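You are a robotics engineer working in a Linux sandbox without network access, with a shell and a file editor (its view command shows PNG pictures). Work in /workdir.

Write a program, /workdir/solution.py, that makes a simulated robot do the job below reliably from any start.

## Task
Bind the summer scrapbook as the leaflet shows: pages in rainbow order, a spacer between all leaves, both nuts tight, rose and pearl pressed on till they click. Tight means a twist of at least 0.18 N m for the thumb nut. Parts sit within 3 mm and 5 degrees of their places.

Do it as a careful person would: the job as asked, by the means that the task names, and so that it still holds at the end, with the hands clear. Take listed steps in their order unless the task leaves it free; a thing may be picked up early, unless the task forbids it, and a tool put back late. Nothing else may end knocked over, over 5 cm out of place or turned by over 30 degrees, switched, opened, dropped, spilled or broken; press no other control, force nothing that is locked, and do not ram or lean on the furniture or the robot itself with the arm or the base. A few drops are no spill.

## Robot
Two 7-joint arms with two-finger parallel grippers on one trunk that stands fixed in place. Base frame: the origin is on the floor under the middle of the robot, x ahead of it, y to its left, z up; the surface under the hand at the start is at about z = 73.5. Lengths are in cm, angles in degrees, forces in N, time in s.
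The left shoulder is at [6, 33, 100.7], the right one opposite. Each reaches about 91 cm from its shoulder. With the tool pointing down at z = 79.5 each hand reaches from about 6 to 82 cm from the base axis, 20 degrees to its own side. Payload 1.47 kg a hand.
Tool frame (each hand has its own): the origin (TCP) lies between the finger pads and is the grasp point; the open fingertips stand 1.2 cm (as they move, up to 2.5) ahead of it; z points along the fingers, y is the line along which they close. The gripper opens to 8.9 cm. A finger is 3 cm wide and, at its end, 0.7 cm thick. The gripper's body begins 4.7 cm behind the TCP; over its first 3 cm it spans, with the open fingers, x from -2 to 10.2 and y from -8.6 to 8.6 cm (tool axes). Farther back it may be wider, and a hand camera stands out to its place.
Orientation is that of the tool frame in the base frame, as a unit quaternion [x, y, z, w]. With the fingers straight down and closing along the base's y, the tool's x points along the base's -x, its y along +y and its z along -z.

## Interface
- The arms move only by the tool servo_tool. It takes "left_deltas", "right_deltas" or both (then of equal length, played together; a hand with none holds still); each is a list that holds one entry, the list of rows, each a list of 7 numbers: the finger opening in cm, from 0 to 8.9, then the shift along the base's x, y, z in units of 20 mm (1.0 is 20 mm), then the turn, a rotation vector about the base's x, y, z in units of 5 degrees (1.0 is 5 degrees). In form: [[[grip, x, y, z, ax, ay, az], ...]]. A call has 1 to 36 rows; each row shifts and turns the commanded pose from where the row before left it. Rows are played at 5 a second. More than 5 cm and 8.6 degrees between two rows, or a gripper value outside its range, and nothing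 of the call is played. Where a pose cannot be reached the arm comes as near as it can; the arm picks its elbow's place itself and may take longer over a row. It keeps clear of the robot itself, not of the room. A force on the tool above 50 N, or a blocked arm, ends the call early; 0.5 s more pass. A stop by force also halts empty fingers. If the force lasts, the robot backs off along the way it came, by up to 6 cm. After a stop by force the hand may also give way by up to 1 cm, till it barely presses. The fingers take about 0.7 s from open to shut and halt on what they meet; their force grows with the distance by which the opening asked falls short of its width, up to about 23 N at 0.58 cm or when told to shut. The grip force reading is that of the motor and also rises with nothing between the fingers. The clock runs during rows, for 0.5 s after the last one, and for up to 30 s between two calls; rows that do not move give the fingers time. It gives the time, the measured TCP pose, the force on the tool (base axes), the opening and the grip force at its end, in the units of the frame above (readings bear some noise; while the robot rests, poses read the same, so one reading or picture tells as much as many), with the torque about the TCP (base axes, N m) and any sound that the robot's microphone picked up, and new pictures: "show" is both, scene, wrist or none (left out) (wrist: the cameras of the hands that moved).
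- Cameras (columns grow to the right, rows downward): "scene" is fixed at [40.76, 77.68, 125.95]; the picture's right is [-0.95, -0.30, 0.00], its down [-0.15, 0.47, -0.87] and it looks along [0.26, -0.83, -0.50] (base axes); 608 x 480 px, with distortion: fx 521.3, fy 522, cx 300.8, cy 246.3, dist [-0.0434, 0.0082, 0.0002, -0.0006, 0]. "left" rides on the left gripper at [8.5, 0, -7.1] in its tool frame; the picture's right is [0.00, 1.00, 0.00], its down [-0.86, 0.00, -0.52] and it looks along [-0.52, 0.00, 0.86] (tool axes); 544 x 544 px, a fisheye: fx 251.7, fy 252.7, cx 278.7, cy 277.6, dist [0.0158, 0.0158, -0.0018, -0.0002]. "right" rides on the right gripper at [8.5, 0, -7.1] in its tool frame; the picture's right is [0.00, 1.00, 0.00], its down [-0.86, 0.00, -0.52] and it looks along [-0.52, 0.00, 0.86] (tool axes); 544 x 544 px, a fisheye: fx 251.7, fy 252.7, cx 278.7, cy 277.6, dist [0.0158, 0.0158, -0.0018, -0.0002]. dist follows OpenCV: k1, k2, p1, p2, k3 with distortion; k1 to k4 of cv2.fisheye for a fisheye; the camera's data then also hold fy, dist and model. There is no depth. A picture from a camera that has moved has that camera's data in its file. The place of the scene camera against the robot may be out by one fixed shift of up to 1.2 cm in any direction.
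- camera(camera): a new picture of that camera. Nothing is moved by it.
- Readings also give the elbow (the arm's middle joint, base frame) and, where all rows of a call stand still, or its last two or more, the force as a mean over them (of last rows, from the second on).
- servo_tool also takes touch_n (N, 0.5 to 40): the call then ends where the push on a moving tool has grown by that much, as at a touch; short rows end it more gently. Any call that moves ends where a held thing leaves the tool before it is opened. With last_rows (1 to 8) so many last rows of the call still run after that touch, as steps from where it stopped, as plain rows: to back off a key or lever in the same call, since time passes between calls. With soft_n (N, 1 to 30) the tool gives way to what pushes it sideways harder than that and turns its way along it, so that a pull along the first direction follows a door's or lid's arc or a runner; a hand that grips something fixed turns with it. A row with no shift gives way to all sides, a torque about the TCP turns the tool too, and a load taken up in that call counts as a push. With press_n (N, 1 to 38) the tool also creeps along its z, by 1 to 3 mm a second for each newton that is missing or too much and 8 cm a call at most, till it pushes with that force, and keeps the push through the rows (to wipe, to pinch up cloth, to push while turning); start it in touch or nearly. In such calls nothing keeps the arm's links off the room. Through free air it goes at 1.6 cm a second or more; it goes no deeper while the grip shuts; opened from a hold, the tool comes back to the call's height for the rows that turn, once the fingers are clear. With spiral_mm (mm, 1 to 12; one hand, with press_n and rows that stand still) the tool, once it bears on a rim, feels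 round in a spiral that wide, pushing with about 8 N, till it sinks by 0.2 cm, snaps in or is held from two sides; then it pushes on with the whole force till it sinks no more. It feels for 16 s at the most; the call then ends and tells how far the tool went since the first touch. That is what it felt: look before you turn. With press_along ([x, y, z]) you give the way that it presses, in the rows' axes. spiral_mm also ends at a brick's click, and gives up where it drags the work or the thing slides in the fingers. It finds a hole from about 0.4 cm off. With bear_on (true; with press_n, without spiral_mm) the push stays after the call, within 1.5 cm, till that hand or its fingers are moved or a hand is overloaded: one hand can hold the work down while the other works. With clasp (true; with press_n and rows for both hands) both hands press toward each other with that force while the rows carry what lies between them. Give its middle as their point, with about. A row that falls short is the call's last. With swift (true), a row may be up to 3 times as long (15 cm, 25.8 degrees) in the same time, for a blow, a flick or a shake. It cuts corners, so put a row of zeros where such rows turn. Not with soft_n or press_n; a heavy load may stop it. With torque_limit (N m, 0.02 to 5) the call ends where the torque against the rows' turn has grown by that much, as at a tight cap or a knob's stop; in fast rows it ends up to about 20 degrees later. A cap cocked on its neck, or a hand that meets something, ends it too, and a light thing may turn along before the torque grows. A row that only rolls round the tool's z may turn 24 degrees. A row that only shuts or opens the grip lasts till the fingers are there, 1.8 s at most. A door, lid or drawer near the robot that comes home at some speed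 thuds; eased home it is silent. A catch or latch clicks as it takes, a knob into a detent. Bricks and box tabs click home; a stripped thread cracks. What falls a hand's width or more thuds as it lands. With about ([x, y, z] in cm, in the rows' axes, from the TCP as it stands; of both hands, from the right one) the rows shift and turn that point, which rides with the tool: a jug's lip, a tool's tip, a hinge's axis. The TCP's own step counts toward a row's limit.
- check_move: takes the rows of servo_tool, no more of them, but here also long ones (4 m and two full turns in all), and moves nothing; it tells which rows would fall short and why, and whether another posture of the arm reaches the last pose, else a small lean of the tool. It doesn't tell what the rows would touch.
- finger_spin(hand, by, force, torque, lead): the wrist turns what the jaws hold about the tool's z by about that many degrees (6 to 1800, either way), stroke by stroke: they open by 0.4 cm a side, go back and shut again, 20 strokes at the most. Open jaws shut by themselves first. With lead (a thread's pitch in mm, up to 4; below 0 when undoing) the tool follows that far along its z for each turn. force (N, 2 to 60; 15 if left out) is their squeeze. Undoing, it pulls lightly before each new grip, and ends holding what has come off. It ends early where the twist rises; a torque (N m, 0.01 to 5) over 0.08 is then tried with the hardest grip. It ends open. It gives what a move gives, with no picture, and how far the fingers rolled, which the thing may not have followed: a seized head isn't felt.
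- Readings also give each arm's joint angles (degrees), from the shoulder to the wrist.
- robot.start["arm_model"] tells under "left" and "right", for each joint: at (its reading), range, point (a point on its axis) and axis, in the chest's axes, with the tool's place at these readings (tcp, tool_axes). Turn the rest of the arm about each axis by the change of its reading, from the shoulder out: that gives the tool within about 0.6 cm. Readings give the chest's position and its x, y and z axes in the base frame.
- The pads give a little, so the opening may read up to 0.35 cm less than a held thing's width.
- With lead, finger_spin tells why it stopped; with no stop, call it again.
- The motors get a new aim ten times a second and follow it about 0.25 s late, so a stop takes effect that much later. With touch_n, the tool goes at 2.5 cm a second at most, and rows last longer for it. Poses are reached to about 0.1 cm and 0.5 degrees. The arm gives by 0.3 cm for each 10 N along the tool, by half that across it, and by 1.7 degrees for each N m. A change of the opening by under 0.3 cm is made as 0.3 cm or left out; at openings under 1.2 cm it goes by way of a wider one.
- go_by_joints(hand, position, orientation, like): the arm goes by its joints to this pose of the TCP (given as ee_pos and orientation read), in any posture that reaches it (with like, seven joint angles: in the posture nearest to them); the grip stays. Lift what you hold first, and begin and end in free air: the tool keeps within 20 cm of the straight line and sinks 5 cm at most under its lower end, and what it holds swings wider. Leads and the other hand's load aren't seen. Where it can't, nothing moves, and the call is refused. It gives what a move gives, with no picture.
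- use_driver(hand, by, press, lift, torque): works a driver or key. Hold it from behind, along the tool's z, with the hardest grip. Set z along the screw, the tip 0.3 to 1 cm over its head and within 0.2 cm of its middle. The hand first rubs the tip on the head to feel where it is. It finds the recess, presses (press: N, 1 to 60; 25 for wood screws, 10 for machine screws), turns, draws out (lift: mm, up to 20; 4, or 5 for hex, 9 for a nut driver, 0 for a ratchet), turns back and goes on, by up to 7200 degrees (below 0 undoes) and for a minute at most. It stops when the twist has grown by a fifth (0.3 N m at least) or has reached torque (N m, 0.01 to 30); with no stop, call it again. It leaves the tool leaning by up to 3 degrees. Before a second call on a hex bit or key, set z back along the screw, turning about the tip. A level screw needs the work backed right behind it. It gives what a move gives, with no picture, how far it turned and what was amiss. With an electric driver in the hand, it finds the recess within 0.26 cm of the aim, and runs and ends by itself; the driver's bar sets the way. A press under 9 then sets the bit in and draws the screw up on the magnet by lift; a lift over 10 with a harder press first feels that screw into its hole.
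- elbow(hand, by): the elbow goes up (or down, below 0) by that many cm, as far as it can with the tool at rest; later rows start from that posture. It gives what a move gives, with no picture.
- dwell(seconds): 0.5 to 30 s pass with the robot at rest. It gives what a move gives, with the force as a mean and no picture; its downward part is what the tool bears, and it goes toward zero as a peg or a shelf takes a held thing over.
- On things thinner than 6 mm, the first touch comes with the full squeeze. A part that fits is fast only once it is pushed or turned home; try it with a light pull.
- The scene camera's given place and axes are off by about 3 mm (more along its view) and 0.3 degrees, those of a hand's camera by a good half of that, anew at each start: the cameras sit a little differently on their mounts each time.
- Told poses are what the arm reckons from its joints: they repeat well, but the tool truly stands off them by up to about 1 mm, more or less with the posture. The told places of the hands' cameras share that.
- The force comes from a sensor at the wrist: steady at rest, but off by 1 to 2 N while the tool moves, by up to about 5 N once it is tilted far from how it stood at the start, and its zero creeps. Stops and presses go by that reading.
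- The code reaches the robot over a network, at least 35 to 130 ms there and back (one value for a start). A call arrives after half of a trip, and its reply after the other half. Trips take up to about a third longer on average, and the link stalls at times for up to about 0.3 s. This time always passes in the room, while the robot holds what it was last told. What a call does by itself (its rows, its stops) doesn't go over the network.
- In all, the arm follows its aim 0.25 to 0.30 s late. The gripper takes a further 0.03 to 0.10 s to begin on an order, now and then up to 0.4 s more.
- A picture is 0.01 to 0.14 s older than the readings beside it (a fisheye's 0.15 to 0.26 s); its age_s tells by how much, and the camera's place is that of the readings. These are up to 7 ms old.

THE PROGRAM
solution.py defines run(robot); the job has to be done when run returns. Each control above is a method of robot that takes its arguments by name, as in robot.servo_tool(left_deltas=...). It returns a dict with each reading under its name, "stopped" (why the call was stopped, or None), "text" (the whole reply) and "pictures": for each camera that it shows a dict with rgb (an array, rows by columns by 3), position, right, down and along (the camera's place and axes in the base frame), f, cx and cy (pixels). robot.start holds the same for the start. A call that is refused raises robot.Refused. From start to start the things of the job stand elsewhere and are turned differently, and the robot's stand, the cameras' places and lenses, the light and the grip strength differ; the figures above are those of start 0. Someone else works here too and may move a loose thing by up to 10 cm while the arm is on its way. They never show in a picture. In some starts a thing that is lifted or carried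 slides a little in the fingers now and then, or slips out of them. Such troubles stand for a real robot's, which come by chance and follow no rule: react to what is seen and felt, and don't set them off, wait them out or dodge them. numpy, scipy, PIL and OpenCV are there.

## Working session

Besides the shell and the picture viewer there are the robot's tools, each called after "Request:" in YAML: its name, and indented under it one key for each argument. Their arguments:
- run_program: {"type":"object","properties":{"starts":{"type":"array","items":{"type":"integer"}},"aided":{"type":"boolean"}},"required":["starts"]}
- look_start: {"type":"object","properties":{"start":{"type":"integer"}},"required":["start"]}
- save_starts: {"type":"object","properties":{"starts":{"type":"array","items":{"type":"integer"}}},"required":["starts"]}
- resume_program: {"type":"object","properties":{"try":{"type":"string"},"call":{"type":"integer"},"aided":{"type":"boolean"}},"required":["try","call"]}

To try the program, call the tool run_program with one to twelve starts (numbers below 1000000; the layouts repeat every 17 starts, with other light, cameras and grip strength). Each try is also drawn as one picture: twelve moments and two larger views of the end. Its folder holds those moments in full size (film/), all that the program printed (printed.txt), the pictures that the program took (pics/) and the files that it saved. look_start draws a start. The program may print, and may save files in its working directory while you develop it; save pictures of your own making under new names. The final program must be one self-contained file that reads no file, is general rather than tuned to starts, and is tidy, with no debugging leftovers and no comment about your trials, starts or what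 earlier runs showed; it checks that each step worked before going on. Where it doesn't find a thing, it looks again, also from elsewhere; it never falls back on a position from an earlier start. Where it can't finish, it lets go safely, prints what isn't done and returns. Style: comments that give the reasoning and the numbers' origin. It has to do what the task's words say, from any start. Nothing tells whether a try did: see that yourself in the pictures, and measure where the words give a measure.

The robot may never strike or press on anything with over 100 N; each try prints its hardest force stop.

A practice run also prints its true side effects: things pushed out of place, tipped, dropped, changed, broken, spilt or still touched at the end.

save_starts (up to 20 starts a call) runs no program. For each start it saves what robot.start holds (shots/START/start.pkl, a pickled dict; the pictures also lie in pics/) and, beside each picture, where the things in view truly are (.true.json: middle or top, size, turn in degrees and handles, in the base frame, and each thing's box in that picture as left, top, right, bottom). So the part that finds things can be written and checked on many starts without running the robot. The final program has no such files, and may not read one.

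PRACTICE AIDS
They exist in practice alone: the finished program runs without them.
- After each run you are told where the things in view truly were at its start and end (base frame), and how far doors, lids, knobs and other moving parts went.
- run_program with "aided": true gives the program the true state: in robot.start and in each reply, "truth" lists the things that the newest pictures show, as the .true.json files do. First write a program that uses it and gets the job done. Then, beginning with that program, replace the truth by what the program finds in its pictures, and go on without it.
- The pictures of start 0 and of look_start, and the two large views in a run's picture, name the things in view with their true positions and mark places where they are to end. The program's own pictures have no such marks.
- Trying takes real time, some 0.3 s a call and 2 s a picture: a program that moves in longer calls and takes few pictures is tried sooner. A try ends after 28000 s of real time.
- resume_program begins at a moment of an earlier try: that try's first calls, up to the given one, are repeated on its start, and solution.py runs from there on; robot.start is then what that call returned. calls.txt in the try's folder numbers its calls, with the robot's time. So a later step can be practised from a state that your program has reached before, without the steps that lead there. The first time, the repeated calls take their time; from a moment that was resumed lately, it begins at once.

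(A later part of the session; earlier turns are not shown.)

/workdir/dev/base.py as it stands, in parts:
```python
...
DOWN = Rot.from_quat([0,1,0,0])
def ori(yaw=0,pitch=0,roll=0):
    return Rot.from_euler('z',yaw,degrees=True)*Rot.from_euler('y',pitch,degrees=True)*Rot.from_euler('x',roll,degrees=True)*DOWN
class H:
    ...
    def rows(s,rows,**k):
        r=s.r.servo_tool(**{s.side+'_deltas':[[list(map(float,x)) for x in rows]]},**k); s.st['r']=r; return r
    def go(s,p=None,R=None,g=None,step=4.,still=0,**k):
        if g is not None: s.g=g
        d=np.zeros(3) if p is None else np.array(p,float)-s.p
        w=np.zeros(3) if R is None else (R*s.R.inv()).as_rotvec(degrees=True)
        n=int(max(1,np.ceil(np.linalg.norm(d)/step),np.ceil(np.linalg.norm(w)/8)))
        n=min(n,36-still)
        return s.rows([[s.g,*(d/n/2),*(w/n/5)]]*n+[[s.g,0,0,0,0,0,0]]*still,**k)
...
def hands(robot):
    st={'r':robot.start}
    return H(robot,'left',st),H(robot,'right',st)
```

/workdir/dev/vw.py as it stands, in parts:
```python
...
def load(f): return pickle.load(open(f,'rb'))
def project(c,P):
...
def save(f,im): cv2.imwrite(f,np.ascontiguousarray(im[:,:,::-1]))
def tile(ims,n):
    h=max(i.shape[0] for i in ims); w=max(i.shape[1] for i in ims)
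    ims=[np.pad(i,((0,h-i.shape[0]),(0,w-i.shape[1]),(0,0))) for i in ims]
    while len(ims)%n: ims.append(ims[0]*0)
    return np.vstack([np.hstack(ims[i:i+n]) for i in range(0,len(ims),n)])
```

View /workdir/tmp/a.png

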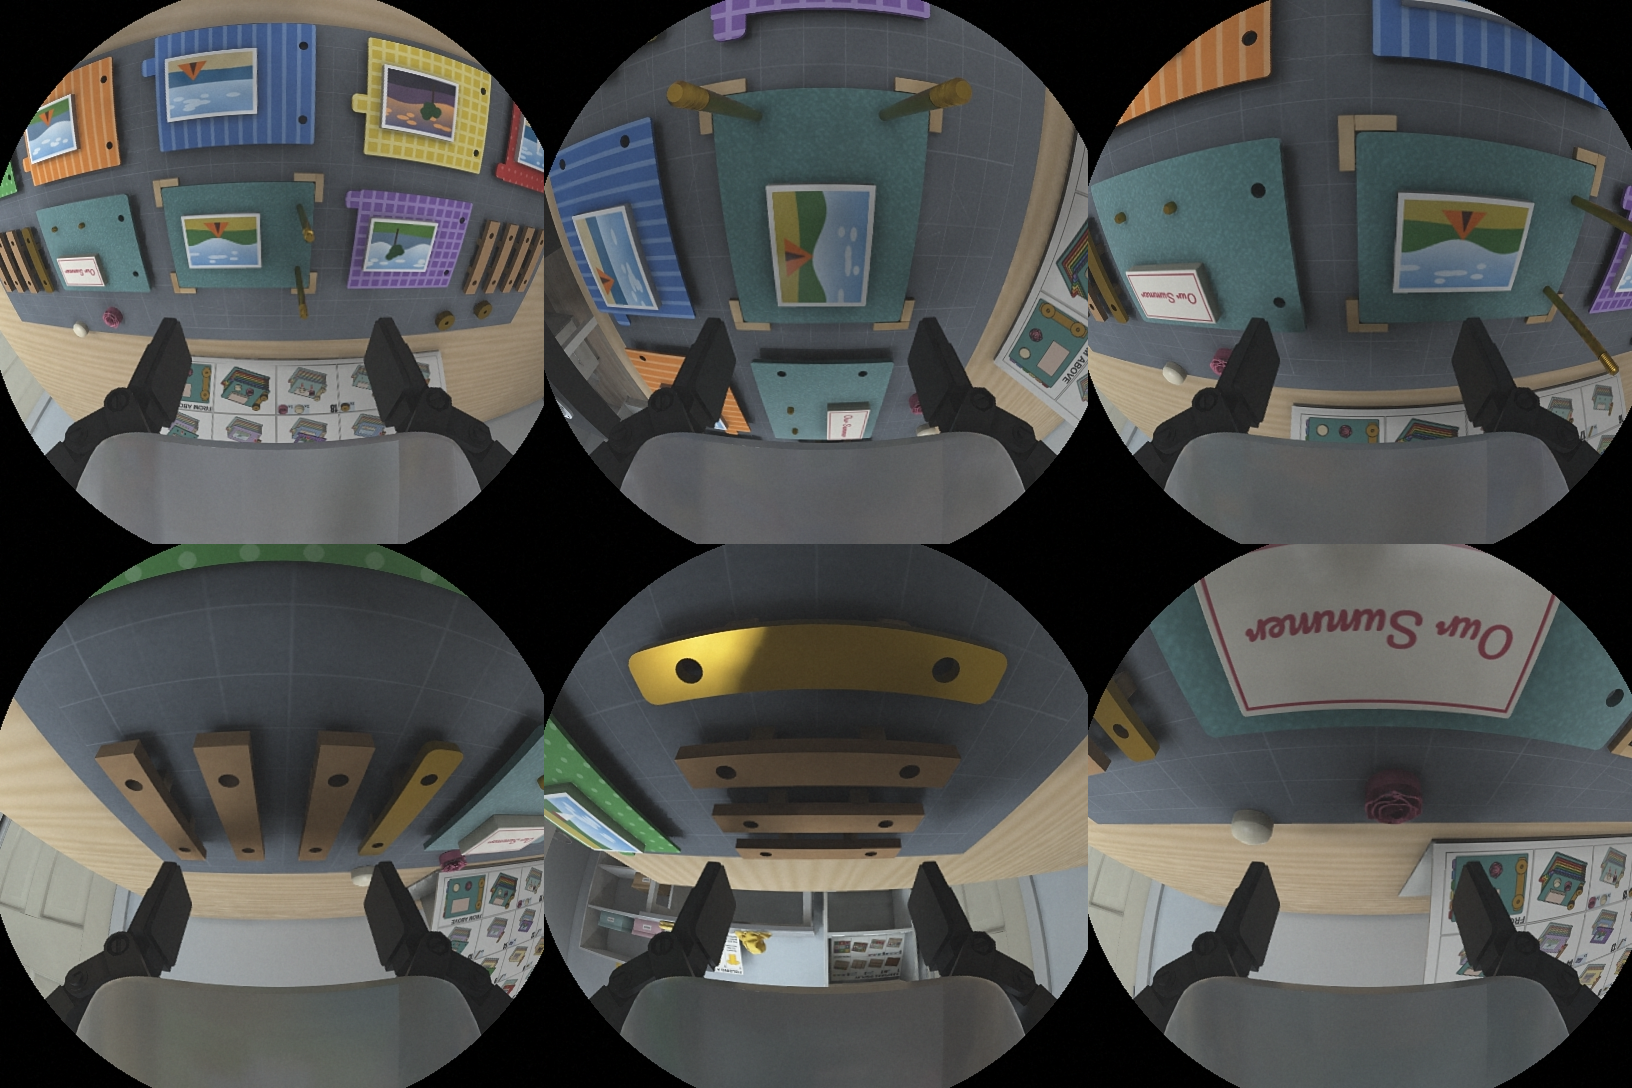

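```bash
cd /workdir/dev; cat >> vw.py <<'EOF'
def side(c,P,hw,z0,z1,res=60):
    # view on a vertical plane through P that faces the camera
    P=np.array([P[0],P[1],0.]); d=P-c['position']; d[2]=0; d/=np.linalg.norm(d); e=np.array([d[1],-d[0],0])
    s=(np.arange(int(2*hw*res))+.5)/res-hw; z=z1-(np.arange(int((z1-z0)*res))+.5)/res
    Q=P+s[None,:,None]*e+z[:,None,None]*np.array([0,0,1.]); uv=project(c,Q).astype(np.float32)
    im=cv2.remap(c['rgb'],uv[...,0],uv[...,1],cv2.INTER_CUBIC)
    for k in range(int(np.ceil(z0)),int(z1)+1):
        v=int((z1-k)*res); cv2.line(im,(0,v),(6,v),(255,255,0)); cv2.putText(im,str(k),(8,v+4),0,.35,(255,255,0))
    return im
def bright(im,g=1.5): return np.clip(im*float(g),0,255).astype(np.uint8)
EOF
python3 -c "
from vw import *
d='../runs/004_start1/'
ims=[side(load(d+'p4.pkl'),(69.3,6.5),1.2,74,84,70),side(load(d+'p3.pkl'),(69.3,6.5),1.2,74,84,70),side(load(d+'p3.pkl'),(63.3,6.5),1.2,74,84,70),side(load(d+'p1.pkl'),(63.3,6.5),1.2,74,84,70),side(load('../runs/003_start1/l_yellow.pkl'),(63.3,6.5),1.2,74,84,70),side(load('../runs/003_start1/r_blue.pkl'),(63.3,6.5),1.2,74,84,70),side(load('../shots/1/start.pkl')['pictures']['scene'],(63.3,6.5),1.2,74,84,70)]
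c=load(d+'s2.pkl')['rgb']
ims.append(np.vstack([cv2.resize(c[245:325,125:205],None,fx=4,fy=4,interpolation=cv2.INTER_CUBIC),cv2.resize(c[215:295,265:345],None,fx=4,fy=4,interpolation=cv2.INTER_CUBIC),np.zeros((60,320,3),np.uint8)]))
save('../tmp/a.png',bright(np.hstack(ims)))
"
cd /workdir; cat dev/base.py > solution.py; cat >> solution.py <<'EOF'
def run(robot):
    L,R=hands(robot)
    f=open('log.txt','w')
    def say(h,tag):
        r=h.st['r']; print(tag,r['t'],h.p,np.round((h.R*DOWN.inv()).as_rotvec(degrees=True),2),r[h.side+'_joint angles'],file=f)
    L.go([60.8,33,80],ori(),still=2); say(L,'a')
    for i in range(12):
        L.rows([[8.9,0,0.01,0,0,0,0]]); say(L,'+.02y')
    for i in range(10):
        L.rows([[8.9,0.015,0.0,0,0,0,0]]); say(L,'+.03x')
    for i in range(6):
        L.rows([[8.9,0.0,0.0,0,0,0,0.04]]); say(L,'+.2yaw')
    for i in range(6):
        L.rows([[8.9,0,0,0.5,0,0,0],[8.9,0,0,-0.5,0,0,0]]); say(L,'updown')
    for i in range(8):
        L.rows([[8.9,0,0,0.1,0,0,0]]); say(L,'+.2z')
    f.close()
EOF
```

```text
(no output)
```

View /workdir/tmp/a.png

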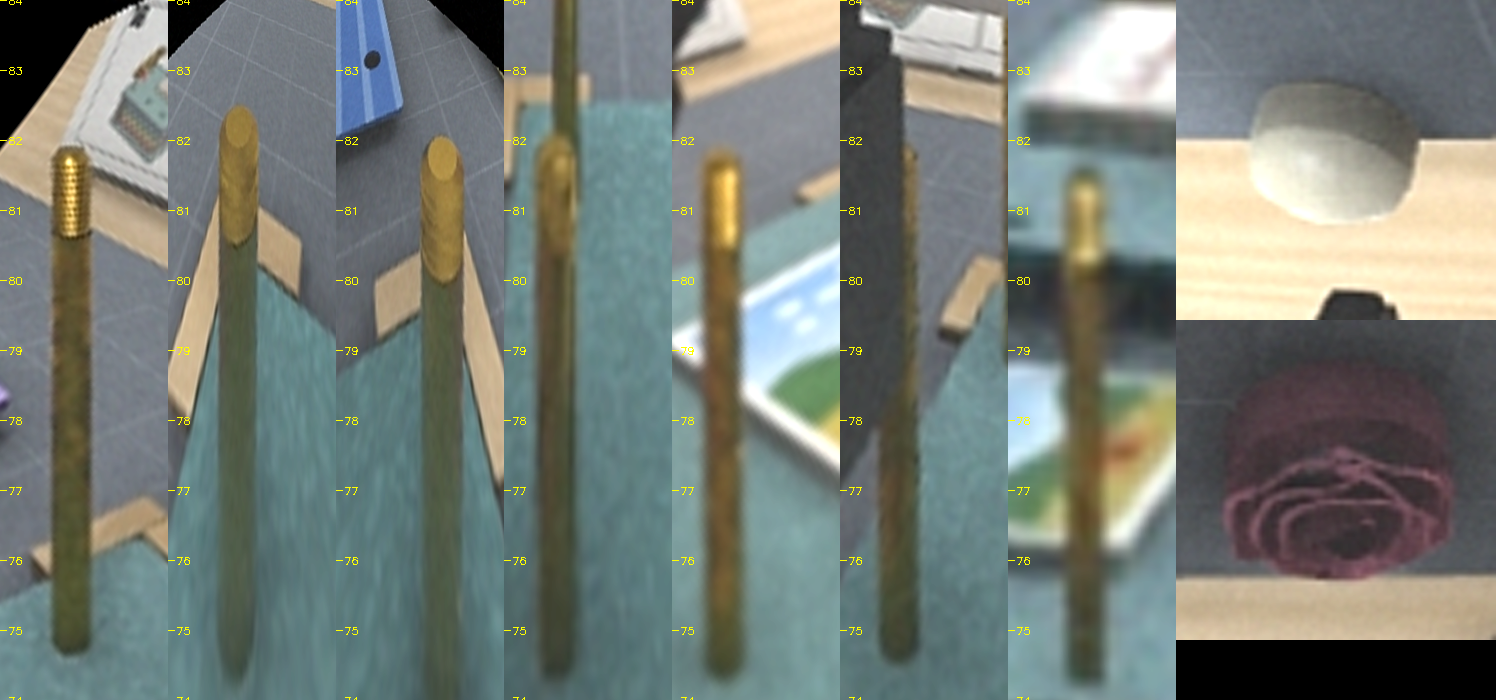

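Request:
resume_program:
  try: "004_start1"
  call: 1

```text
start 1: the program ran to its end; ended at 43 s after 43 calls; force stops 0; side effects: none; picture: runs/005_start1/film.png
truly, at the start (base frame, cm): spacer strip middle [67.5, 39.1, 75.5], turned -90.0 degrees; scrapbook page middle [53.5, 33.6, 75.7], turned -90.0 degrees; spacer strip middle [67.5, 35.5, 75.5], turned -90.0 degrees; scrapbook page middle [53.5, -15.4, 75.7], turned -90.0 degrees; spacer strip middle [67.5, 31.9, 75.5], turned -90.0 degrees; scrapbook page middle [53.5, 17.6, 75.7], turned -90.0 degrees; spacer strip middle [67.5, 28.3, 75.5], turned -90.0 degrees; scrapbook page middle [53.5, -31.4, 75.7], turned -90.0 degrees; spacer strip middle [67.5, -28.9, 75.5], turned -90.0 degrees; scrapbook page middle [53.0, 1.1, 75.7], turned -90.0 degrees; spacer strip middle [67.5, -32.5, 75.5], turned -90.0 degrees; scrapbook page middle [66.3, 17.6, 75.7], turned -90.0 degrees; spacer strip middle [67.5, -36.1, 75.5], turned -90.0 degrees; scrapbook front cover middle [66.3, -15.0, 75.9], turned -90.0 degrees; binding bar middle [67.5, -25.3, 75.4], turned -90.0 degrees; thumb nut middle [75.2, 33.0, 75.1], turned 68.0 degrees
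truly, at the end (base frame, cm): spacer strip middle [67.5, 39.1, 75.5], turned -90.0 degrees; scrapbook page middle [53.5, 33.6, 75.7], turned -90.0 degrees; spacer strip middle [67.5, 35.5, 75.5], turned -90.0 degrees; scrapbook page middle [53.5, -15.4, 75.7], turned -90.0 degrees; spacer strip middle [67.5, 31.9, 75.5], turned -90.0 degrees; scrapbook page middle [53.5, 17.6, 75.7], turned -90.0 degrees; spacer strip middle [67.5, 28.3, 75.5], turned -90.0 degrees; scrapbook page middle [53.5, -31.4, 75.7], turned -90.0 degrees; spacer strip middle [67.5, -28.9, 75.5], turned -90.0 degrees; scrapbook page middle [53.0, 1.1, 75.7], turned -90.0 degrees; spacer strip middle [67.5, -32.5, 75.5], turned -90.0 degrees; scrapbook page middle [66.3, 17.6, 75.7], turned -90.0 degrees; spacer strip middle [67.5, -36.1, 75.5], turned -90.0 degrees; scrapbook front cover middle [66.3, -15.0, 75.9], turned -90.0 degrees; binding bar middle [67.5, -25.3, 75.4], turned -90.0 degrees; thumb nut middle [75.2, 33.0, 75.1], turned 68.0 degrees
```

```bash
cd /workdir; cut -c1-110 runs/005_start1/log.txt
```

```text
a 3.6 [60.84 32.98 80.03] [0.   0.   0.11] [123.5, -57.4, -109.0, 104.9, -60.6, 66.1, -143.4]
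+.02y 4.5 [60.84 32.98 80.03] [0.   0.   0.11] [123.5, -57.4, -109.0, 104.9, -60.6, 66.1, -143.4]
+.02y 5.4 [60.84 32.98 80.03] [0.   0.   0.11] [123.5, -57.4, -109.0, 104.9, -60.6, 66.1, -143.4]
+.02y 6.3 [60.84 32.98 80.03] [0.   0.   0.11] [123.5, -57.4, -109.0, 104.9, -60.6, 66.1, -143.4]
+.02y 7.2 [60.82 33.1  80.01] [0.   0.   0.11] [123.4, -57.4, -109.0, 105.0, -60.6, 66.1, -143.5]
+.02y 8.1 [60.83 33.1  80.01] [0.   0.   0.11] [123.4, -57.4, -109.0, 105.0, -60.6, 66.1, -143.5]
+.02y 9.0 [60.82 33.1  80.01] [0.   0.   0.11] [123.4, -57.4, -109.0, 105.0, -60.6, 66.1, -143.5]
+.02y 9.9 [60.82 33.1  80.01] [0.   0.   0.11] [123.4, -57.4, -109.0, 105.0, -60.6, 66.1, -143.5]
+.02y 10.8 [60.83 33.1  80.01] [0.   0.   0.11] [123.4, -57.4, -109.0, 105.0, -60.6, 66.1, -143.5]
+.02y 11.7 [60.81 33.2  80.01] [0.   0.   0.11] [123.2, -57.4, -109.0, 105.1, -60.6, 66.1, -143.6]
+.02y 12.6 [60.81 33.2  80.01] [0.   0.   0.11] [123.2, -57.4, -109.0, 105.0, -60.6, 66.1, -143.6]
+.02y 13.5 [60.81 33.2  80.01] [0.   0.   0.11] [123.2, -57.4, -109.0, 105.0, -60.6, 66.1, -143.6]
+.02y 14.4 [60.81 33.2  80.01] [0.   0.   0.11] [123.2, -57.4, -109.0, 105.0, -60.6, 66.1, -143.6]
+.03x 15.3 [60.81 33.2  80.01] [0.   0.   0.11] [123.2, -57.4, -109.0, 105.0, -60.6, 66.1, -143.6]
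+.03x 16.1 [60.9  33.2  80.03] [0.   0.   0.11] [123.4, -57.4, -109.1, 104.8, -60.6, 66.2, -143.7]
+.03x 17.1 [60.89 33.2  80.03] [0.   0.   0.11] [123.3, -57.4, -109.1, 104.8, -60.6, 66.2, -143.7]
+.03x 18.0 [60.89 33.2  80.03] [0.   0.   0.11] [123.3, -57.4, -109.1, 104.8, -60.6, 66.2, -143.7]
+.03x 18.9 [60.89 33.2  80.03] [0.   0.   0.11] [123.3, -57.4, -109.1, 104.8, -60.6, 66.2, -143.7]
+.03x 19.8 [60.99 33.26 80.  ] [0.   0.   0.11] [123.5, -57.5, -109.1, 104.6, -60.6, 66.2, -143.8]
+.03x 20.6 [60.99 33.26 80.01] [0.   0.   0.11] [123.5, -57.5, -109.1, 104.6, -60.6, 66.2, -143.8]
+.03x 21.5 [60.99 33.26 80.01] [0.   0.   0.11] [123.5, -57.5, -109.1, 104.6, -60.6, 66.2, -143.8]
+.03x 22.4 [61.11 33.19 80.  ] [0.   0.   0.11] [123.8, -57.6, -109.2, 104.2, -60.6, 66.3, -143.8]
+.03x 23.3 [61.11 33.19 80.01] [0.   0.   0.11] [123.8, -57.6, -109.2, 104.2, -60.6, 66.3, -143.8]
+.2yaw 24.2 [61.11 33.19 80.01] [0.   0.   0.11] [123.8, -57.6, -109.2, 104.2, -60.6, 66.3, -143.8]
+.2yaw 25.1 [61.11 33.19 80.01] [0.   0.   0.11] [123.8, -57.6, -109.2, 104.2, -60.6, 66.3, -143.8]
+.2yaw 26.0 [61.11 33.19 80.01] [0.   0.   0.57] [123.8, -57.6, -109.3, 104.3, -60.5, 66.3, -143.3]
+.2yaw 26.9 [61.11 33.2  80.01] [0.   0.   0.57] [123.8, -57.6, -109.2, 104.3, -60.5, 66.3, -143.3]
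+.2yaw 27.8 [61.11 33.19 80.01] [0.   0.   0.57] [123.8, -57.6, -109.2, 104.3, -60.5, 66.3, -143.3]
+.2yaw 28.7 [61.11 33.2  80.01] [0.   0.   1.15] [123.8, -57.5, -109.3, 104.3, -60.5, 66.2, -142.8]
updown 29.8 [61.11 33.24 80.03] [0.   0.   1.15] [123.7, -57.6, -109.2, 104.3, -60.5, 66.3, -142.9]
updown 30.9 [61.12 33.16 80.04] [0.   0.   1.15] [123.8, -57.7, -109.1, 104.2, -60.6, 66.4, -142.8]
updown 32.0 [61.1  33.23 80.03] [0.   0.   1.15] [123.6, -57.7, -109.1, 104.3, -60.7, 66.4, -142.8]
updown 33.3 [61.08 33.21 80.04] [ 0.   -0.11  1.15] [123.6, -57.8, -109.0, 104.3, -60.8, 66.5, -142.7]
updown 34.4 [61.15 33.19 79.98] [0.   0.   1.15] [123.7, -57.9, -109.0, 104.1, -60.8, 66.6, -142.7]
updown 35.5 [61.14 33.23 80.03] [0.   0.   1.15] [123.6, -58.0, -108.9, 104.2, -60.9, 66.6, -142.7]
+.2z 36.4 [61.14 33.23 80.25] [ 0.   -0.11  1.15] [123.5, -57.8, -108.7, 104.2, -60.7, 66.8, -142.8]
+.2z 37.3 [61.11 33.23 80.45] [ 0.   -0.11  1.15] [123.4, -57.7, -108.5, 104.1, -60.5, 67.0, -142.8]
+.2z 38.2 [61.11 33.23 80.61] [0.   0.   1.15] [123.3, -57.5, -108.3, 104.1, -60.4, 67.2, -142.9]
+.2z 39.1 [61.11 33.24 80.82] [0.   0.   1.15] [123.2, -57.4, -108.1, 104.1, -60.2, 67.4, -143.0]
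+.2z 40.0 [61.12 33.21 81.02] [ 0.   -0.11  1.15] [123.2, -57.3, -107.9, 104.0, -60.0, 67.5, -143.0]
+.2z 40.9 [61.09 33.22 81.22] [0.   0.   1.15] [123.1, -57.1, -107.7, 104.0, -59.9, 67.7, -143.1]
+.2z 41.8 [61.12 33.24 81.41] [ 0.   -0.11  1.15] [123.0, -57.0, -107.5, 104.0, -59.7, 67.9, -143.2]
+.2z 42.7 [61.13 33.25 81.63] [ 0.   -0.11  1.15] [122.9, -56.9, -107.3, 103.9, -59.5, 68.1, -143.3]
```

```bash
cd /workdir; cat > dev/base.py <<'EOF'
import numpy as np, pickle, time
from scipy.spatial.transform import Rotation as Rot
DOWN = Rot.from_quat([0,1,0,0])
LOG=open('log.txt','w',buffering=1)
def ori(yaw=0,pitch=0,roll=0):
    return Rot.from_euler('z',yaw,degrees=True)*Rot.from_euler('y',pitch,degrees=True)*Rot.from_euler('x',roll,degrees=True)*DOWN
def tip(g): return 2.5-5.5+np.sqrt(5.5**2-((g-1.75)/2)**2)
class H:
    def __init__(s,robot,side,st):
        s.r=robot; s.side=side; s.st=st; s.g=min(8.9,st['r'][side+'_finger_gap'])
        if s.g>8.7: s.g=8.9
        s.sync()
    def sync(s): s.cp=s.p; s.cR=s.R
    @property
    def p(s): return np.array(s.st['r'][s.side+'_ee_pos'])
    @property
    def R(s): return Rot.from_quat(s.st['r'][s.side+'_orientation'])
    @property
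    def F(s): return np.array(s.st['r'][s.side+'_wrist_force'])
    @property
    def gap(s): return s.st['r'][s.side+'_finger_gap']
    def rows(s,rows,**k):
        r=s.r.servo_tool(**{s.side+'_deltas':[[list(map(float,x)) for x in rows]]},**k); s.st['r']=r
        for x in rows:
            s.cp=s.cp+2*np.array(x[1:4]); s.cR=Rot.from_rotvec(5*np.array(x[4:7],float),degrees=True)*s.cR
        if r['stopped'] or 'press_n' in k or np.linalg.norm(s.cp-s.p)>.5: s.sync()
        return r
    def go(s,p=None,R=None,g=None,step=4.,still=0,**k):
        if g is not None: s.g=g
        d=np.zeros(3) if p is None else np.array(p,float)-s.cp
        w=np.zeros(3) if R is None else (R*s.cR.inv()).as_rotvec(degrees=True)
        n=int(max(1,np.ceil(np.linalg.norm(d)/step),np.ceil(np.linalg.norm(w)/8)))
        n=min(n,36-still)
        return s.rows([[s.g,*(d/n/2),*(w/n/5)]]*n+[[s.g,0,0,0,0,0,0]]*still,**k)
    def z(s,z,**k): return s.go([s.cp[0],s.cp[1],z],**k)
    def grip(s,g,**k):
        s.g=g; return s.rows([[g,0,0,0,0,0,0]]*2,**k)
    def say(s,tag=''):
        r=s.st['r']
        ex={k:v for k,v in r.items() if not k.startswith(('left','right','chest')) and k not in('text','t','stopped','pictures','truth')}
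        print(tag,s.side[0],r['t'],s.p,np.round((s.R*DOWN.inv()).as_rotvec(degrees=True),1),'F',s.F,'T',r[s.side+'_wrist_torque'],'gap',s.gap,r[s.side+'_grip_force'],(r['stopped'] or '')[:50],ex or '',file=LOG)
    def pic(s,name):
        r=s.r.camera(camera=s.side)
        d=dict(r['pictures'][s.side]); d['p']=s.p; d['q']=s.R.as_quat(); d['gap']=s.gap; d['side']=s.side; d['truth']=r.get('truth')
        pickle.dump(d,open(name+'.pkl','wb')); return r
def hands(robot):
    st={'r':robot.start}
    return H(robot,'left',st),H(robot,'right',st)
EOF
cat dev/base.py > solution.py; cat >> solution.py <<'EOF'
def run(robot):
    L,R=hands(robot)
    PX,PY,TOP=66.3,6.5,81.8
    t0=time.time()
    def part(h,name,x,y,zb,ztip,w,off,seat,yaw=0):
        # grip at (x,y); off = grip point - middle of holes
        h.go([x+5,y,84],ori(0),g=w+1.,still=2); h.pic(name+'_a')
        h.go([x,y,80],ori(yaw))
        zt=ztip+tip(w)
        h.z(zt,step=.5,touch_n=4); h.say(name+' down')
        h.grip(w-.6); h.say('grip')
        dz=zt-zb
        h.z(TOP+1.5+dz,step=2)
        h.go([PX+off[0],PY+off[1]-2.5,TOP+1.+dz],still=2); h.pic(name+'_b')
        for k,(ex,ey) in enumerate([(0,0),(.12,0),(-.12,0),(0,.12),(0,-.12),(.12,.12),(-.12,.12),(.12,-.12),(-.12,-.12)]):
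            h.go([PX+off[0]+ex,PY+off[1]+ey,TOP+.4+dz],still=2); h.say('over')
            if k==0: h.pic(name+'_c')
            r=h.z(TOP-.8+dz,step=.1,touch_n=2); h.say('in')
            if not r['stopped']: break
            h.z(TOP+.4+dz)
        else: raise Exception('no')
        h.pic(name+'_d')
        r=h.z(seat-.3+dz,step=.3,touch_n=4); h.say('seat %.2f got %.2f'%(seat,h.p[2]-dz))
        h.grip(w+.8); h.say('open')
        h.z(TOP+4,step=2,still=2); h.pic(name+'_e')
        h.go([58,30 if h is L else -22,88],ori())
        print('real',time.time()-t0,file=LOG)
    z=74.7
    sp=[(L,28.3),(L,31.9),(L,35.5),(L,39.1),(R,-36.1),(R,-32.5),(R,-28.9)]
    pg=[(L,53.5,33.6,0),(R,53.5,-15.4,-90),(L,53.5,17.6,0),(R,53.5,-31.4,0),(R,53,1.1,-90),(L,66.3,17.6,0)]
    for i in range(7):
        part(sp[i][0],'s%d'%i,67.5,sp[i][1],75.2,75.3,1.6,(0,0),z); z+=.6
        if i<6:
            h,x,y,yaw=pg[i]
            part(h,'p%d'%i,x,y-1,75.3,75.6,5.2 if yaw else 7,(0,-6.9),z,yaw); z+=.2
    part(R,'cov',66.3+2.3,-16.6,75.3,75.7,3.7,(2.3,-7.1),z,-90); z+=.3
    part(R,'bar',67.5,-25.3,75.2,75.25,1.6,(0,0),z)
EOF
```

```text
(no output)
```

Request:
run_program:
  starts: [1]
  aided: true

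```text
start 1: the program crashed; ended at 45 s after 36 calls; force stops 0; side effects: al spacer3 is still touched; picture: runs/006_start1/film.png
truly, at the start (base frame, cm): spacer strip middle [67.5, 39.1, 75.5], turned -90.0 degrees; scrapbook page middle [53.5, 33.6, 75.7], turned -90.0 degrees; spacer strip middle [67.5, 35.5, 75.5], turned -90.0 degrees; scrapbook page middle [53.5, -15.4, 75.7], turned -90.0 degrees; spacer strip middle [67.5, 31.9, 75.5], turned -90.0 degrees; scrapbook page middle [53.5, 17.6, 75.7], turned -90.0 degrees; spacer strip middle [67.5, 28.3, 75.5], turned -90.0 degrees; scrapbook page middle [53.5, -31.4, 75.7], turned -90.0 degrees; spacer strip middle [67.5, -28.9, 75.5], turned -90.0 degrees; scrapbook page middle [53.0, 1.1, 75.7], turned -90.0 degrees; spacer strip middle [67.5, -32.5, 75.5], turned -90.0 degrees; scrapbook page middle [66.3, 17.6, 75.7], turned -90.0 degrees; spacer strip middle [67.5, -36.1, 75.5], turned -90.0 degrees; scrapbook front cover middle [66.3, -15.0, 75.9], turned -90.0 degrees; binding bar middle [67.5, -25.3, 75.4], turned -90.0 degrees; thumb nut middle [75.2, 33.0, 75.1], turned 68.0 degrees
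truly, at the end (base frame, cm): spacer strip middle [67.5, 39.1, 75.5], turned -90.0 degrees; scrapbook page middle [53.5, 33.6, 75.7], turned -90.0 degrees; spacer strip middle [67.5, 35.5, 75.5], turned -90.0 degrees; scrapbook page middle [53.5, -15.4, 75.7], turned -90.0 degrees; spacer strip middle [67.5, 31.9, 75.5], turned -90.0 degrees; scrapbook page middle [53.5, 17.6, 75.7], turned -90.0 degrees; spacer strip middle [66.2, 6.4, 82.3], turned -90.0 degrees; scrapbook page middle [53.5, -31.4, 75.7], turned -90.0 degrees; spacer strip middle [67.5, -28.9, 75.5], turned -90.0 degrees; scrapbook page middle [53.0, 1.1, 75.7], turned -90.0 degrees; spacer strip middle [67.5, -32.5, 75.5], turned -90.0 degrees; scrapbook page middle [66.3, 17.6, 75.7], turned -90.0 degrees; spacer strip middle [67.5, -36.1, 75.5], turned -90.0 degrees; scrapbook front cover middle [66.3, -15.0, 75.9], turned -90.0 degrees; binding bar middle [67.5, -25.3, 75.4], turned -90.0 degrees; thumb nut middle [75.2, 33.0, 75.1], turned 68.0 degrees
Traceback (most recent call last):
  File "solution.py", line 80, in run
    part(sp[i][0],'s%d'%i,67.5,sp[i][1],75.2,75.3,1.6,(0,0),z); z+=.6
    ~~~~^^^^^^^^^^^^^^^^^^^^^^^^^^^^^^^^^^^^^^^^^^^^^^^^^^^^^^
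  File "solution.py", line 69, in part
    else: raise Exception('no')
          ^^^^^^^^^^^^^^^^^^^^^
Exception: no
```

```bash
cd /workdir; cut -c1-170 runs/006_start1/log.txt | head -50
```

```text
s0 down l 5.4 [67.55 28.24 77.76] [0. 0. 0.] F [0.  0.3 0. ] T [-0.06, -0.01, 0.01] gap 2.61 0.1  
grip l 7.5 [67.57 28.25 77.8 ] [0.  0.  0.1] F [0.  0.2 0.2] T [-0.04, -0.01, 0.0] gap 1.59 18.4  
over l 13.3 [66.35  6.5  84.8 ] [0.  0.  0.1] F [ 0.3  0.  -0.3] T [-0.01, 0.04, 0.01] gap 1.59 18.2  
in l 14.8 [66.34  6.49 84.8 ] [0. 0. 0.] F [0.1 0.1 0.1] T [-0.01, 0.02, 0.0] gap 1.59 18.6 stopped in row 3 (left hand): the force on the too {'stopped in row 3 (left ha
over l 17.0 [66.44  6.54 84.81] [0. 0. 0.] F [0.2 0.1 0. ] T [-0.02, 0.02, 0.0] gap 1.59 18.3  
in l 18.4 [66.44  6.54 84.81] [0. 0. 0.] F [-0.1  0.2  0.2] T [-0.03, -0.01, 0.0] gap 1.59 18.1 stopped in row 4 (left hand): the force on the too {'stopped in row 4 (lef
over l 20.6 [66.14  6.42 84.8 ] [0. 0. 0.] F [0.2 0.1 0.3] T [-0.03, 0.05, 0.0] gap 1.59 18.4  
in l 21.9 [66.16  6.43 84.8 ] [0.  0.  0.1] F [0.2 0.3 0.5] T [-0.04, 0.03, 0.0] gap 1.59 18.2 stopped in row 3 (left hand): the force on the too {'stopped in row 3 (left
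over l 24.1 [66.32  6.59 84.8 ] [0.  0.  0.1] F [ 0.3  0.  -0.1] T [0.0, 0.04, 0.0] gap 1.59 18.4  
in l 25.5 [66.28  6.63 84.8 ] [0. 0. 0.] F [0.1 0.1 0.1] T [-0.03, 0.01, 0.0] gap 1.59 18.4 stopped in row 4 (left hand): the force on the too {'stopped in row 4 (left ha
over l 27.6 [66.36  6.42 84.8 ] [0.  0.  0.1] F [0.  0.3 0. ] T [-0.04, 0.0, 0.0] gap 1.59 18.1  
in l 29.0 [66.35  6.41 84.8 ] [0.  0.  0.1] F [0.  0.2 0.4] T [-0.03, 0.0, 0.0] gap 1.59 18.0 stopped in row 3 (left hand): the force on the too {'stopped in row 3 (left 
over l 31.2 [66.43  6.54 84.78] [0. 0. 0.] F [-0.1  0.1 -0.2] T [-0.01, -0.01, 0.01] gap 1.59 17.6  
in l 32.6 [66.43  6.55 84.78] [0.  0.  0.1] F [-0.2  0.1  0.2] T [0.0, -0.02, 0.01] gap 1.59 18.4 stopped in row 4 (left hand): the force on the too {'stopped in row 4 (l
over l 34.9 [66.16  6.72 84.79] [0.  0.  0.1] F [-0.1  0.1  0.2] T [-0.01, 0.0, 0.01] gap 1.59 18.3  
in l 36.3 [66.17  6.71 84.79] [0.  0.  0.1] F [-0.1  0.1  0.5] T [-0.03, -0.01, 0.0] gap 1.59 18.0 stopped in row 4 (left hand): the force on the too {'stopped in row 4 (
over l 38.5 [66.37  6.32 84.8 ] [0.  0.  0.1] F [-0.1  0.2  0.1] T [-0.03, -0.01, 0.01] gap 1.59 18.4  
in l 39.9 [66.37  6.32 84.8 ] [ 0.  -0.1  0. ] F [-0.1  0.1  0.6] T [0.0, -0.03, 0.01] gap 1.59 17.7 stopped in row 4 (left hand): the force on the too {'stopped in row 4
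over l 42.1 [66.23  6.4  84.79] [0. 0. 0.] F [0.3 0.2 0.1] T [-0.03, 0.05, 0.0] gap 1.59 18.6  
in l 43.5 [66.24  6.4  84.79] [ 0.  -0.1  0.1] F [0.2 0.3 0.5] T [-0.04, 0.02, 0.0] gap 1.59 18.1 stopped in row 4 (left hand): the force on the too {'stopped in row 4 (l
```

```bash
cd /workdir; sed -i 's/step=.1,touch_n=2)/step=.1,touch_n=4)/; s/if not k.startswith((.left.,.right.,.chest.))/if not k.startswith(("left","right","chest","stopped"))/' solution.py; sed -i 's/if not k.startswith((.left.,.right.,.chest.))/if not k.startswith(("left","right","chest","stopped"))/' dev/base.py
```

```text
(no output)
```

Request:
run_program:
  starts: [1]
  aided: true

```text
start 1: the program crashed; ended at 48 s after 36 calls; force stops 0; side effects: al spacer3 is still touched; picture: runs/007_start1/film.png
truly, at the start (base frame, cm): spacer strip middle [67.5, 39.1, 75.5], turned -90.0 degrees; scrapbook page middle [53.5, 33.6, 75.7], turned -90.0 degrees; spacer strip middle [67.5, 35.5, 75.5], turned -90.0 degrees; scrapbook page middle [53.5, -15.4, 75.7], turned -90.0 degrees; spacer strip middle [67.5, 31.9, 75.5], turned -90.0 degrees; scrapbook page middle [53.5, 17.6, 75.7], turned -90.0 degrees; spacer strip middle [67.5, 28.3, 75.5], turned -90.0 degrees; scrapbook page middle [53.5, -31.4, 75.7], turned -90.0 degrees; spacer strip middle [67.5, -28.9, 75.5], turned -90.0 degrees; scrapbook page middle [53.0, 1.1, 75.7], turned -90.0 degrees; spacer strip middle [67.5, -32.5, 75.5], turned -90.0 degrees; scrapbook page middle [66.3, 17.6, 75.7], turned -90.0 degrees; spacer strip middle [67.5, -36.1, 75.5], turned -90.0 degrees; scrapbook front cover middle [66.3, -15.0, 75.9], turned -90.0 degrees; binding bar middle [67.5, -25.3, 75.4],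 turned -90.0 degrees; thumb nut middle [75.2, 33.0, 75.1], turned 68.0 degrees
truly, at the end (base frame, cm): spacer strip middle [67.5, 39.1, 75.5], turned -90.0 degrees; scrapbook page middle [53.5, 33.6, 75.7], turned -90.0 degrees; spacer strip middle [67.5, 35.5, 75.5], turned -90.0 degrees; scrapbook page middle [53.5, -15.4, 75.7], turned -90.0 degrees; spacer strip middle [67.5, 31.9, 75.5], turned -90.0 degrees; scrapbook page middle [53.5, 17.6, 75.7], turned -90.0 degrees; spacer strip middle [66.1, 6.4, 82.3], turned -90.0 degrees; scrapbook page middle [53.5, -31.4, 75.7], turned -90.0 degrees; spacer strip middle [67.5, -28.9, 75.5], turned -90.0 degrees; scrapbook page middle [53.0, 1.1, 75.7], turned -90.0 degrees; spacer strip middle [67.5, -32.5, 75.5], turned -90.0 degrees; scrapbook page middle [66.3, 17.6, 75.7], turned -90.0 degrees; spacer strip middle [67.5, -36.1, 75.5], turned -90.0 degrees; scrapbook front cover middle [66.3, -15.0, 75.9], turned -90.0 degrees; binding bar middle [67.5, -25.3, 75.4], turned -90.0 degrees; thumb nut middle [75.2, 33.0, 75.1], turned 68.0 degrees
Traceback (most recent call last):
  File "solution.py", line 80, in run
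    part(sp[i][0],'s%d'%i,67.5,sp[i][1],75.2,75.3,1.6,(0,0),z); z+=.6
    ~~~~^^^^^^^^^^^^^^^^^^^^^^^^^^^^^^^^^^^^^^^^^^^^^^^^^^^^^^
  File "solution.py", line 69, in part
    else: raise Exception('no')
          ^^^^^^^^^^^^^^^^^^^^^
Exception: no
```

```bash
cd /workdir; cut -c1-150 runs/007_start1/log.txt | grep -v '^over\|^open' | sed 's/T \[[^]]*\]//' | head -90
```

```text
s0 down l 5.4 [67.55 28.24 77.76] [0. 0. 0.] F [0.  0.3 0. ]  gap 2.61 0.1  
grip l 7.5 [67.57 28.25 77.8 ] [0.  0.  0.1] F [0.  0.2 0.2]  gap 1.59 18.4  
in l 15.8 [66.37  6.44 84.84] [0. 0. 0.] F [0.2 0.4 0.9]  gap 1.59 18.6 stopped in row 5 (left hand): the force on the too 
in l 19.6 [66.37  6.44 84.85] [0.  0.  0.1] F [0.  0.  0.4]  gap 1.59 18.8 stopped in row 4 (left hand): the force on the too 
in l 23.6 [66.24  6.51 84.83] [0.  0.  0.1] F [ 0.4 -0.1  1. ]  gap 1.59 18.3 stopped in row 5 (left hand): the force on the too 
in l 28.2 [66.28  6.74 84.85] [0.  0.  0.1] F [-0.1  0.1  0.2]  gap 1.59 18.3 stopped in row 5 (left hand): the force on the too 
in l 32.0 [66.29  6.39 84.84] [0. 0. 0.] F [-0.1  0.6  0.7]  gap 1.59 17.9 stopped in row 4 (left hand): the force on the too 
in l 35.9 [66.42  6.56 84.86] [0.  0.1 0.1] F [ 0.  -0.2  0.7]  gap 1.59 18.2 stopped in row 5 (left hand): the force on the too 
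in l 39.8 [66.21  6.62 84.84] [0. 0. 0.] F [0.3 0.2 1.1]  gap 1.59 17.8 stopped in row 5 (left hand): the force on the too 
in l 43.7 [66.38  6.44 84.82] [0. 0. 0.] F [0.  0.3 1. ]  gap 1.59 17.8 stopped in row 5 (left hand): the force on the too 
in l 47.4 [66.2   6.39 84.82] [0.  0.  0.1] F [ 0.2 -0.1  0.3]  gap 1.59 18.0 stopped in row 4 (left hand): the force on the too 
```

```bash
cd /workdir/dev; python3 -c "
from vw import *
d='../runs/007_start1/'
for n in ['s0_a','s0_b','s0_c']:
    c=load(d+n+'.pkl'); print(c['p'],[t for t in c['truth'] if t['name']=='spacer strip' and (t['centre'][2]>76 )])
import glob
f=sorted(glob.glob(d+'film/*'))[-1]
save('../tmp/a.png',tile([cv2.resize(load(d+n+'.pkl')['rgb'][150:450,130:430],None,fx=2,fy=2,interpolation=cv2.INTER_CUBIC) for n in ['s0_b','s0_c']]+[cv2.imread(f)[:,:,::-1]],3))
"; tail -5 ../runs/007_start1/printed.txt | cut -c1-300
```

```text
[72.52 28.24 84.  ] []
[66.33  3.97 85.38] [{'name': 'spacer strip', 'centre': [66.3, 4.0, 83.1], 'size': [1.6, 9.2, 0.6], 'yaw': -90.0, 'tilt': 0, 'foot_top_z': [82.8, 83.4]}]
[66.38  6.45 84.84] [{'name': 'spacer strip', 'centre': [66.3, 6.5, 82.3], 'size': [1.6, 9.2, 0.6], 'yaw': -90.0, 'tilt': 0, 'foot_top_z': [82.0, 82.6]}]
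    ~~~~^^^^^^^^^^^^^^^^^^^^^^^^^^^^^^^^^^^^^^^^^^^^^^^^^^^^^^
  File "solution.py", line 69, in part
    else: raise Exception('no')
          ^^^^^^^^^^^^^^^^^^^^^
Exception: no
```

View /workdir/tmp/a.png

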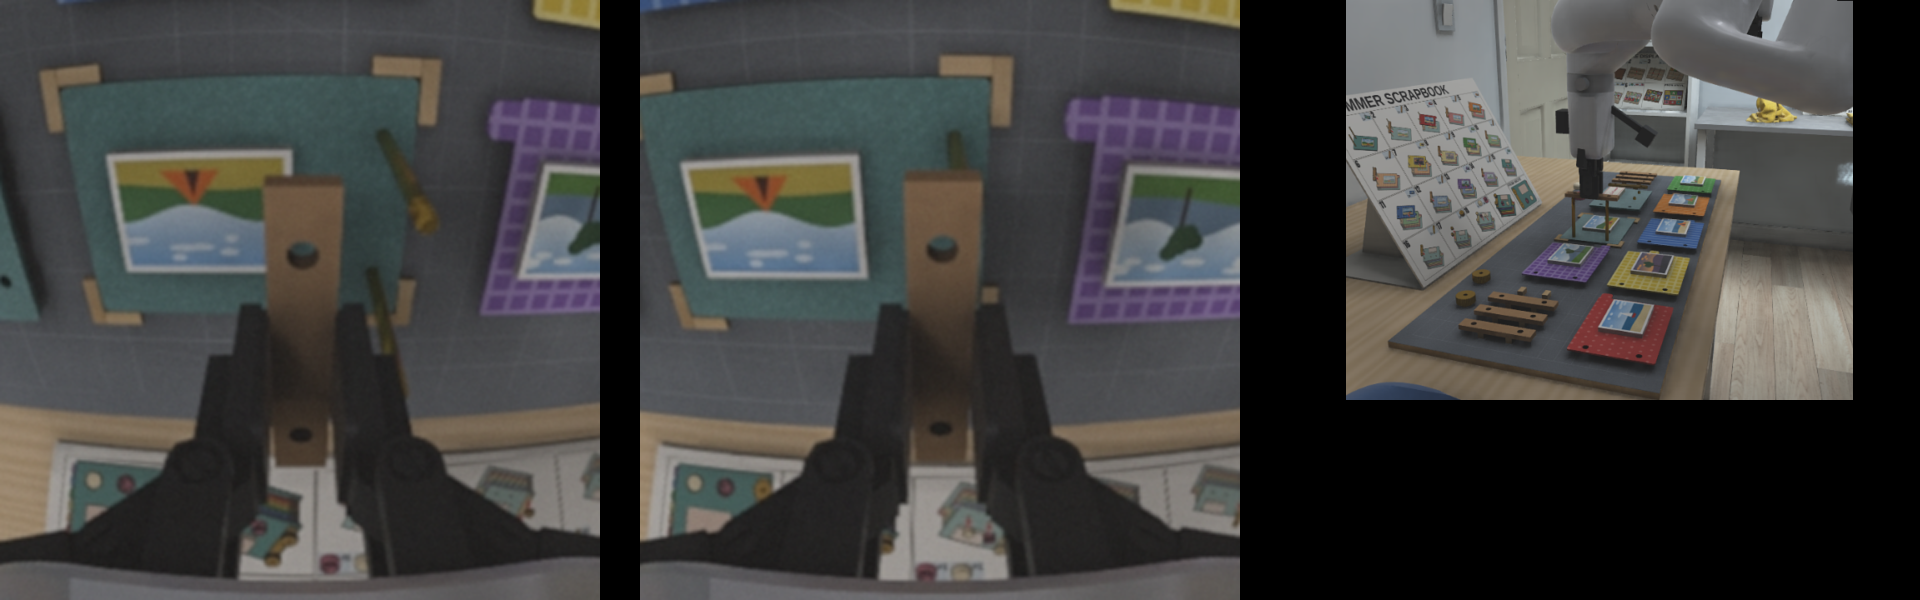

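```bash
cd /workdir; sed -i 's/PX,PY,TOP=66.3,6.5,81.8/PX,PY,TOP=66.3,6.85,81.9/; s/step=.1,touch_n=4)/step=.1,touch_n=3)/' solution.py
```

```text
(no output)
```

Request:
run_program:
  starts: [1]
  aided: true

```text
start 1: the program crashed; ended at 74 s after 56 calls; force stops 0; side effects: al page red is still touched; picture: runs/008_start1/film.png
truly, at the start (base frame, cm): spacer strip middle [67.5, 39.1, 75.5], turned -90.0 degrees; scrapbook page middle [53.5, 33.6, 75.7], turned -90.0 degrees; spacer strip middle [67.5, 35.5, 75.5], turned -90.0 degrees; scrapbook page middle [53.5, -15.4, 75.7], turned -90.0 degrees; spacer strip middle [67.5, 31.9, 75.5], turned -90.0 degrees; scrapbook page middle [53.5, 17.6, 75.7], turned -90.0 degrees; spacer strip middle [67.5, 28.3, 75.5], turned -90.0 degrees; scrapbook page middle [53.5, -31.4, 75.7], turned -90.0 degrees; spacer strip middle [67.5, -28.9, 75.5], turned -90.0 degrees; scrapbook page middle [53.0, 1.1, 75.7], turned -90.0 degrees; spacer strip middle [67.5, -32.5, 75.5], turned -90.0 degrees; scrapbook page middle [66.3, 17.6, 75.7], turned -90.0 degrees; spacer strip middle [67.5, -36.1, 75.5], turned -90.0 degrees; scrapbook front cover middle [66.3, -15.0, 75.9], turned -90.0 degrees; binding bar middle [67.5, -25.3, 75.4], turned -90.0 degrees; thumb nut middle [75.2, 33.0, 75.1], turned 68.0 degrees
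truly, at the end (base frame, cm): spacer strip middle [67.5, 39.1, 75.5], turned -90.0 degrees; scrapbook page middle [65.8, 1.3, 82.6], turned -90.0 degrees; spacer strip middle [67.5, 35.5, 75.5], turned -90.0 degrees; scrapbook page middle [53.5, -15.4, 75.7], turned -90.0 degrees; spacer strip middle [67.5, 31.9, 75.5], turned -90.0 degrees; scrapbook page middle [53.5, 17.6, 75.7], turned -90.0 degrees; spacer strip middle [66.3, 7.0, 75.1], turned -90.0 degrees; scrapbook page middle [53.5, -31.4, 75.7], turned -90.0 degrees; spacer strip middle [67.5, -28.9, 75.5], turned -90.0 degrees; scrapbook page middle [53.0, 1.1, 75.7], turned -90.0 degrees; spacer strip middle [67.5, -32.5, 75.5], turned -90.0 degrees; scrapbook page middle [66.3, 17.6, 75.7], turned -90.0 degrees; spacer strip middle [67.5, -36.1, 75.5], turned -90.0 degrees; scrapbook front cover middle [66.3, -15.0, 75.9], turned -90.0 degrees; binding bar middle [67.5, -25.3, 75.4], turned -90.0 degrees; thumb nut middle [75.2, 33.0, 75.1], turned 68.0 degrees
Traceback (most recent call last):
  File "solution.py", line 83, in run
    part(h,'p%d'%i,x,y-1,75.3,75.6,5.2 if yaw else 7,(0,-6.9),z,yaw); z+=.2
    ~~~~^^^^^^^^^^^^^^^^^^^^^^^^^^^^^^^^^^^^^^^^^^^^^^^^^^^^^^^^^^^^
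  File "solution.py", line 69, in part
    else: raise Exception('no')
          ^^^^^^^^^^^^^^^^^^^^^
Exception: no
```

```bash
cd /workdir; cut -c1-150 runs/008_start1/log.txt | grep -v '^over\|^open' | sed 's/T \[[^]]*\]//; s/(left.*//; s/(right.*//' | head -90
```

```text
s0 down l 5.4 [67.55 28.24 77.76] [0. 0. 0.] F [0.  0.3 0. ]  gap 2.61 0.1  
grip l 7.5 [67.57 28.25 77.8 ] [0.  0.  0.1] F [0.  0.2 0.2]  gap 1.59 18.4  
in l 14.8 [66.33  6.78 84.78] [0.  0.  0.1] F [ 0.4 -0.1  0.5]  gap 1.59 18.3 stopped in row 5 
in l 20.3 [66.4   6.91 83.68] [0.  0.  0.1] F [ 0.   0.1 -0.1]  gap 1.59 18.2  
seat 74.70 got 80.95 l 21.6 [66.4   6.89 83.55] [0.  0.  0.1] F [-0.1 -0.1  0.3]  gap 1.59 18.2 stopped in row 3 
real 30.39607071876526
p0 down l 33.0 [53.55 32.6  77.47] [ 0.1  0.  -0.3] F [ 0.   0.3 -0.1]  gap 8.0 0.0  
grip l 34.9 [53.53 32.57 77.46] [ 0.1  0.  -0.3] F [0.1 0.2 0.1]  gap 6.99 16.5  
in l 43.7 [65.41  0.35 84.13] [ 0.2 -0.1 -0.5] F [-0.1  0.4  0.7]  gap 6.99 16.7 stopped in row 12 
in l 47.1 [65.52  0.36 84.14] [ 0.1 -0.1 -0.5] F [ 0.1 -0.3  0.5]  gap 6.99 16.4 stopped in row 5 
in l 50.8 [65.51  0.38 84.21] [-0.3 -0.2  0.2] F [-0.2  0.1  0.5]  gap 6.99 16.3 stopped in row 6 
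in l 54.4 [65.63  0.38 84.2 ] [-0.3 -0.2  0.1] F [0.  0.1 0.3]  gap 6.99 16.5 stopped in row 5 
in l 58.1 [65.7   0.42 84.17] [-0.2 -0.2  0.2] F [0.2 0.2 0.6]  gap 6.99 16.5 stopped in row 6 
in l 61.8 [65.72  0.43 84.2 ] [-0.3 -0.2  0.2] F [ 0.1 -0.1  0.6]  gap 6.99 16.2 stopped in row 6 
in l 65.4 [65.86  0.37 84.18] [-0.3 -0.2  0.2] F [-0.1  0.1  0.7]  gap 6.99 16.8 stopped in row 6 
in l 69.0 [65.89  0.42 84.2 ] [-0.3 -0.2  0.2] F [-0.2 -0.1  0.7]  gap 6.99 16.8 stopped in row 6 
in l 72.7 [65.89  0.36 84.2 ] [-0.3 -0.5  0.1] F [-0.3  0.7  0.9]  gap 6.99 16.4 stopped in row 6 
```

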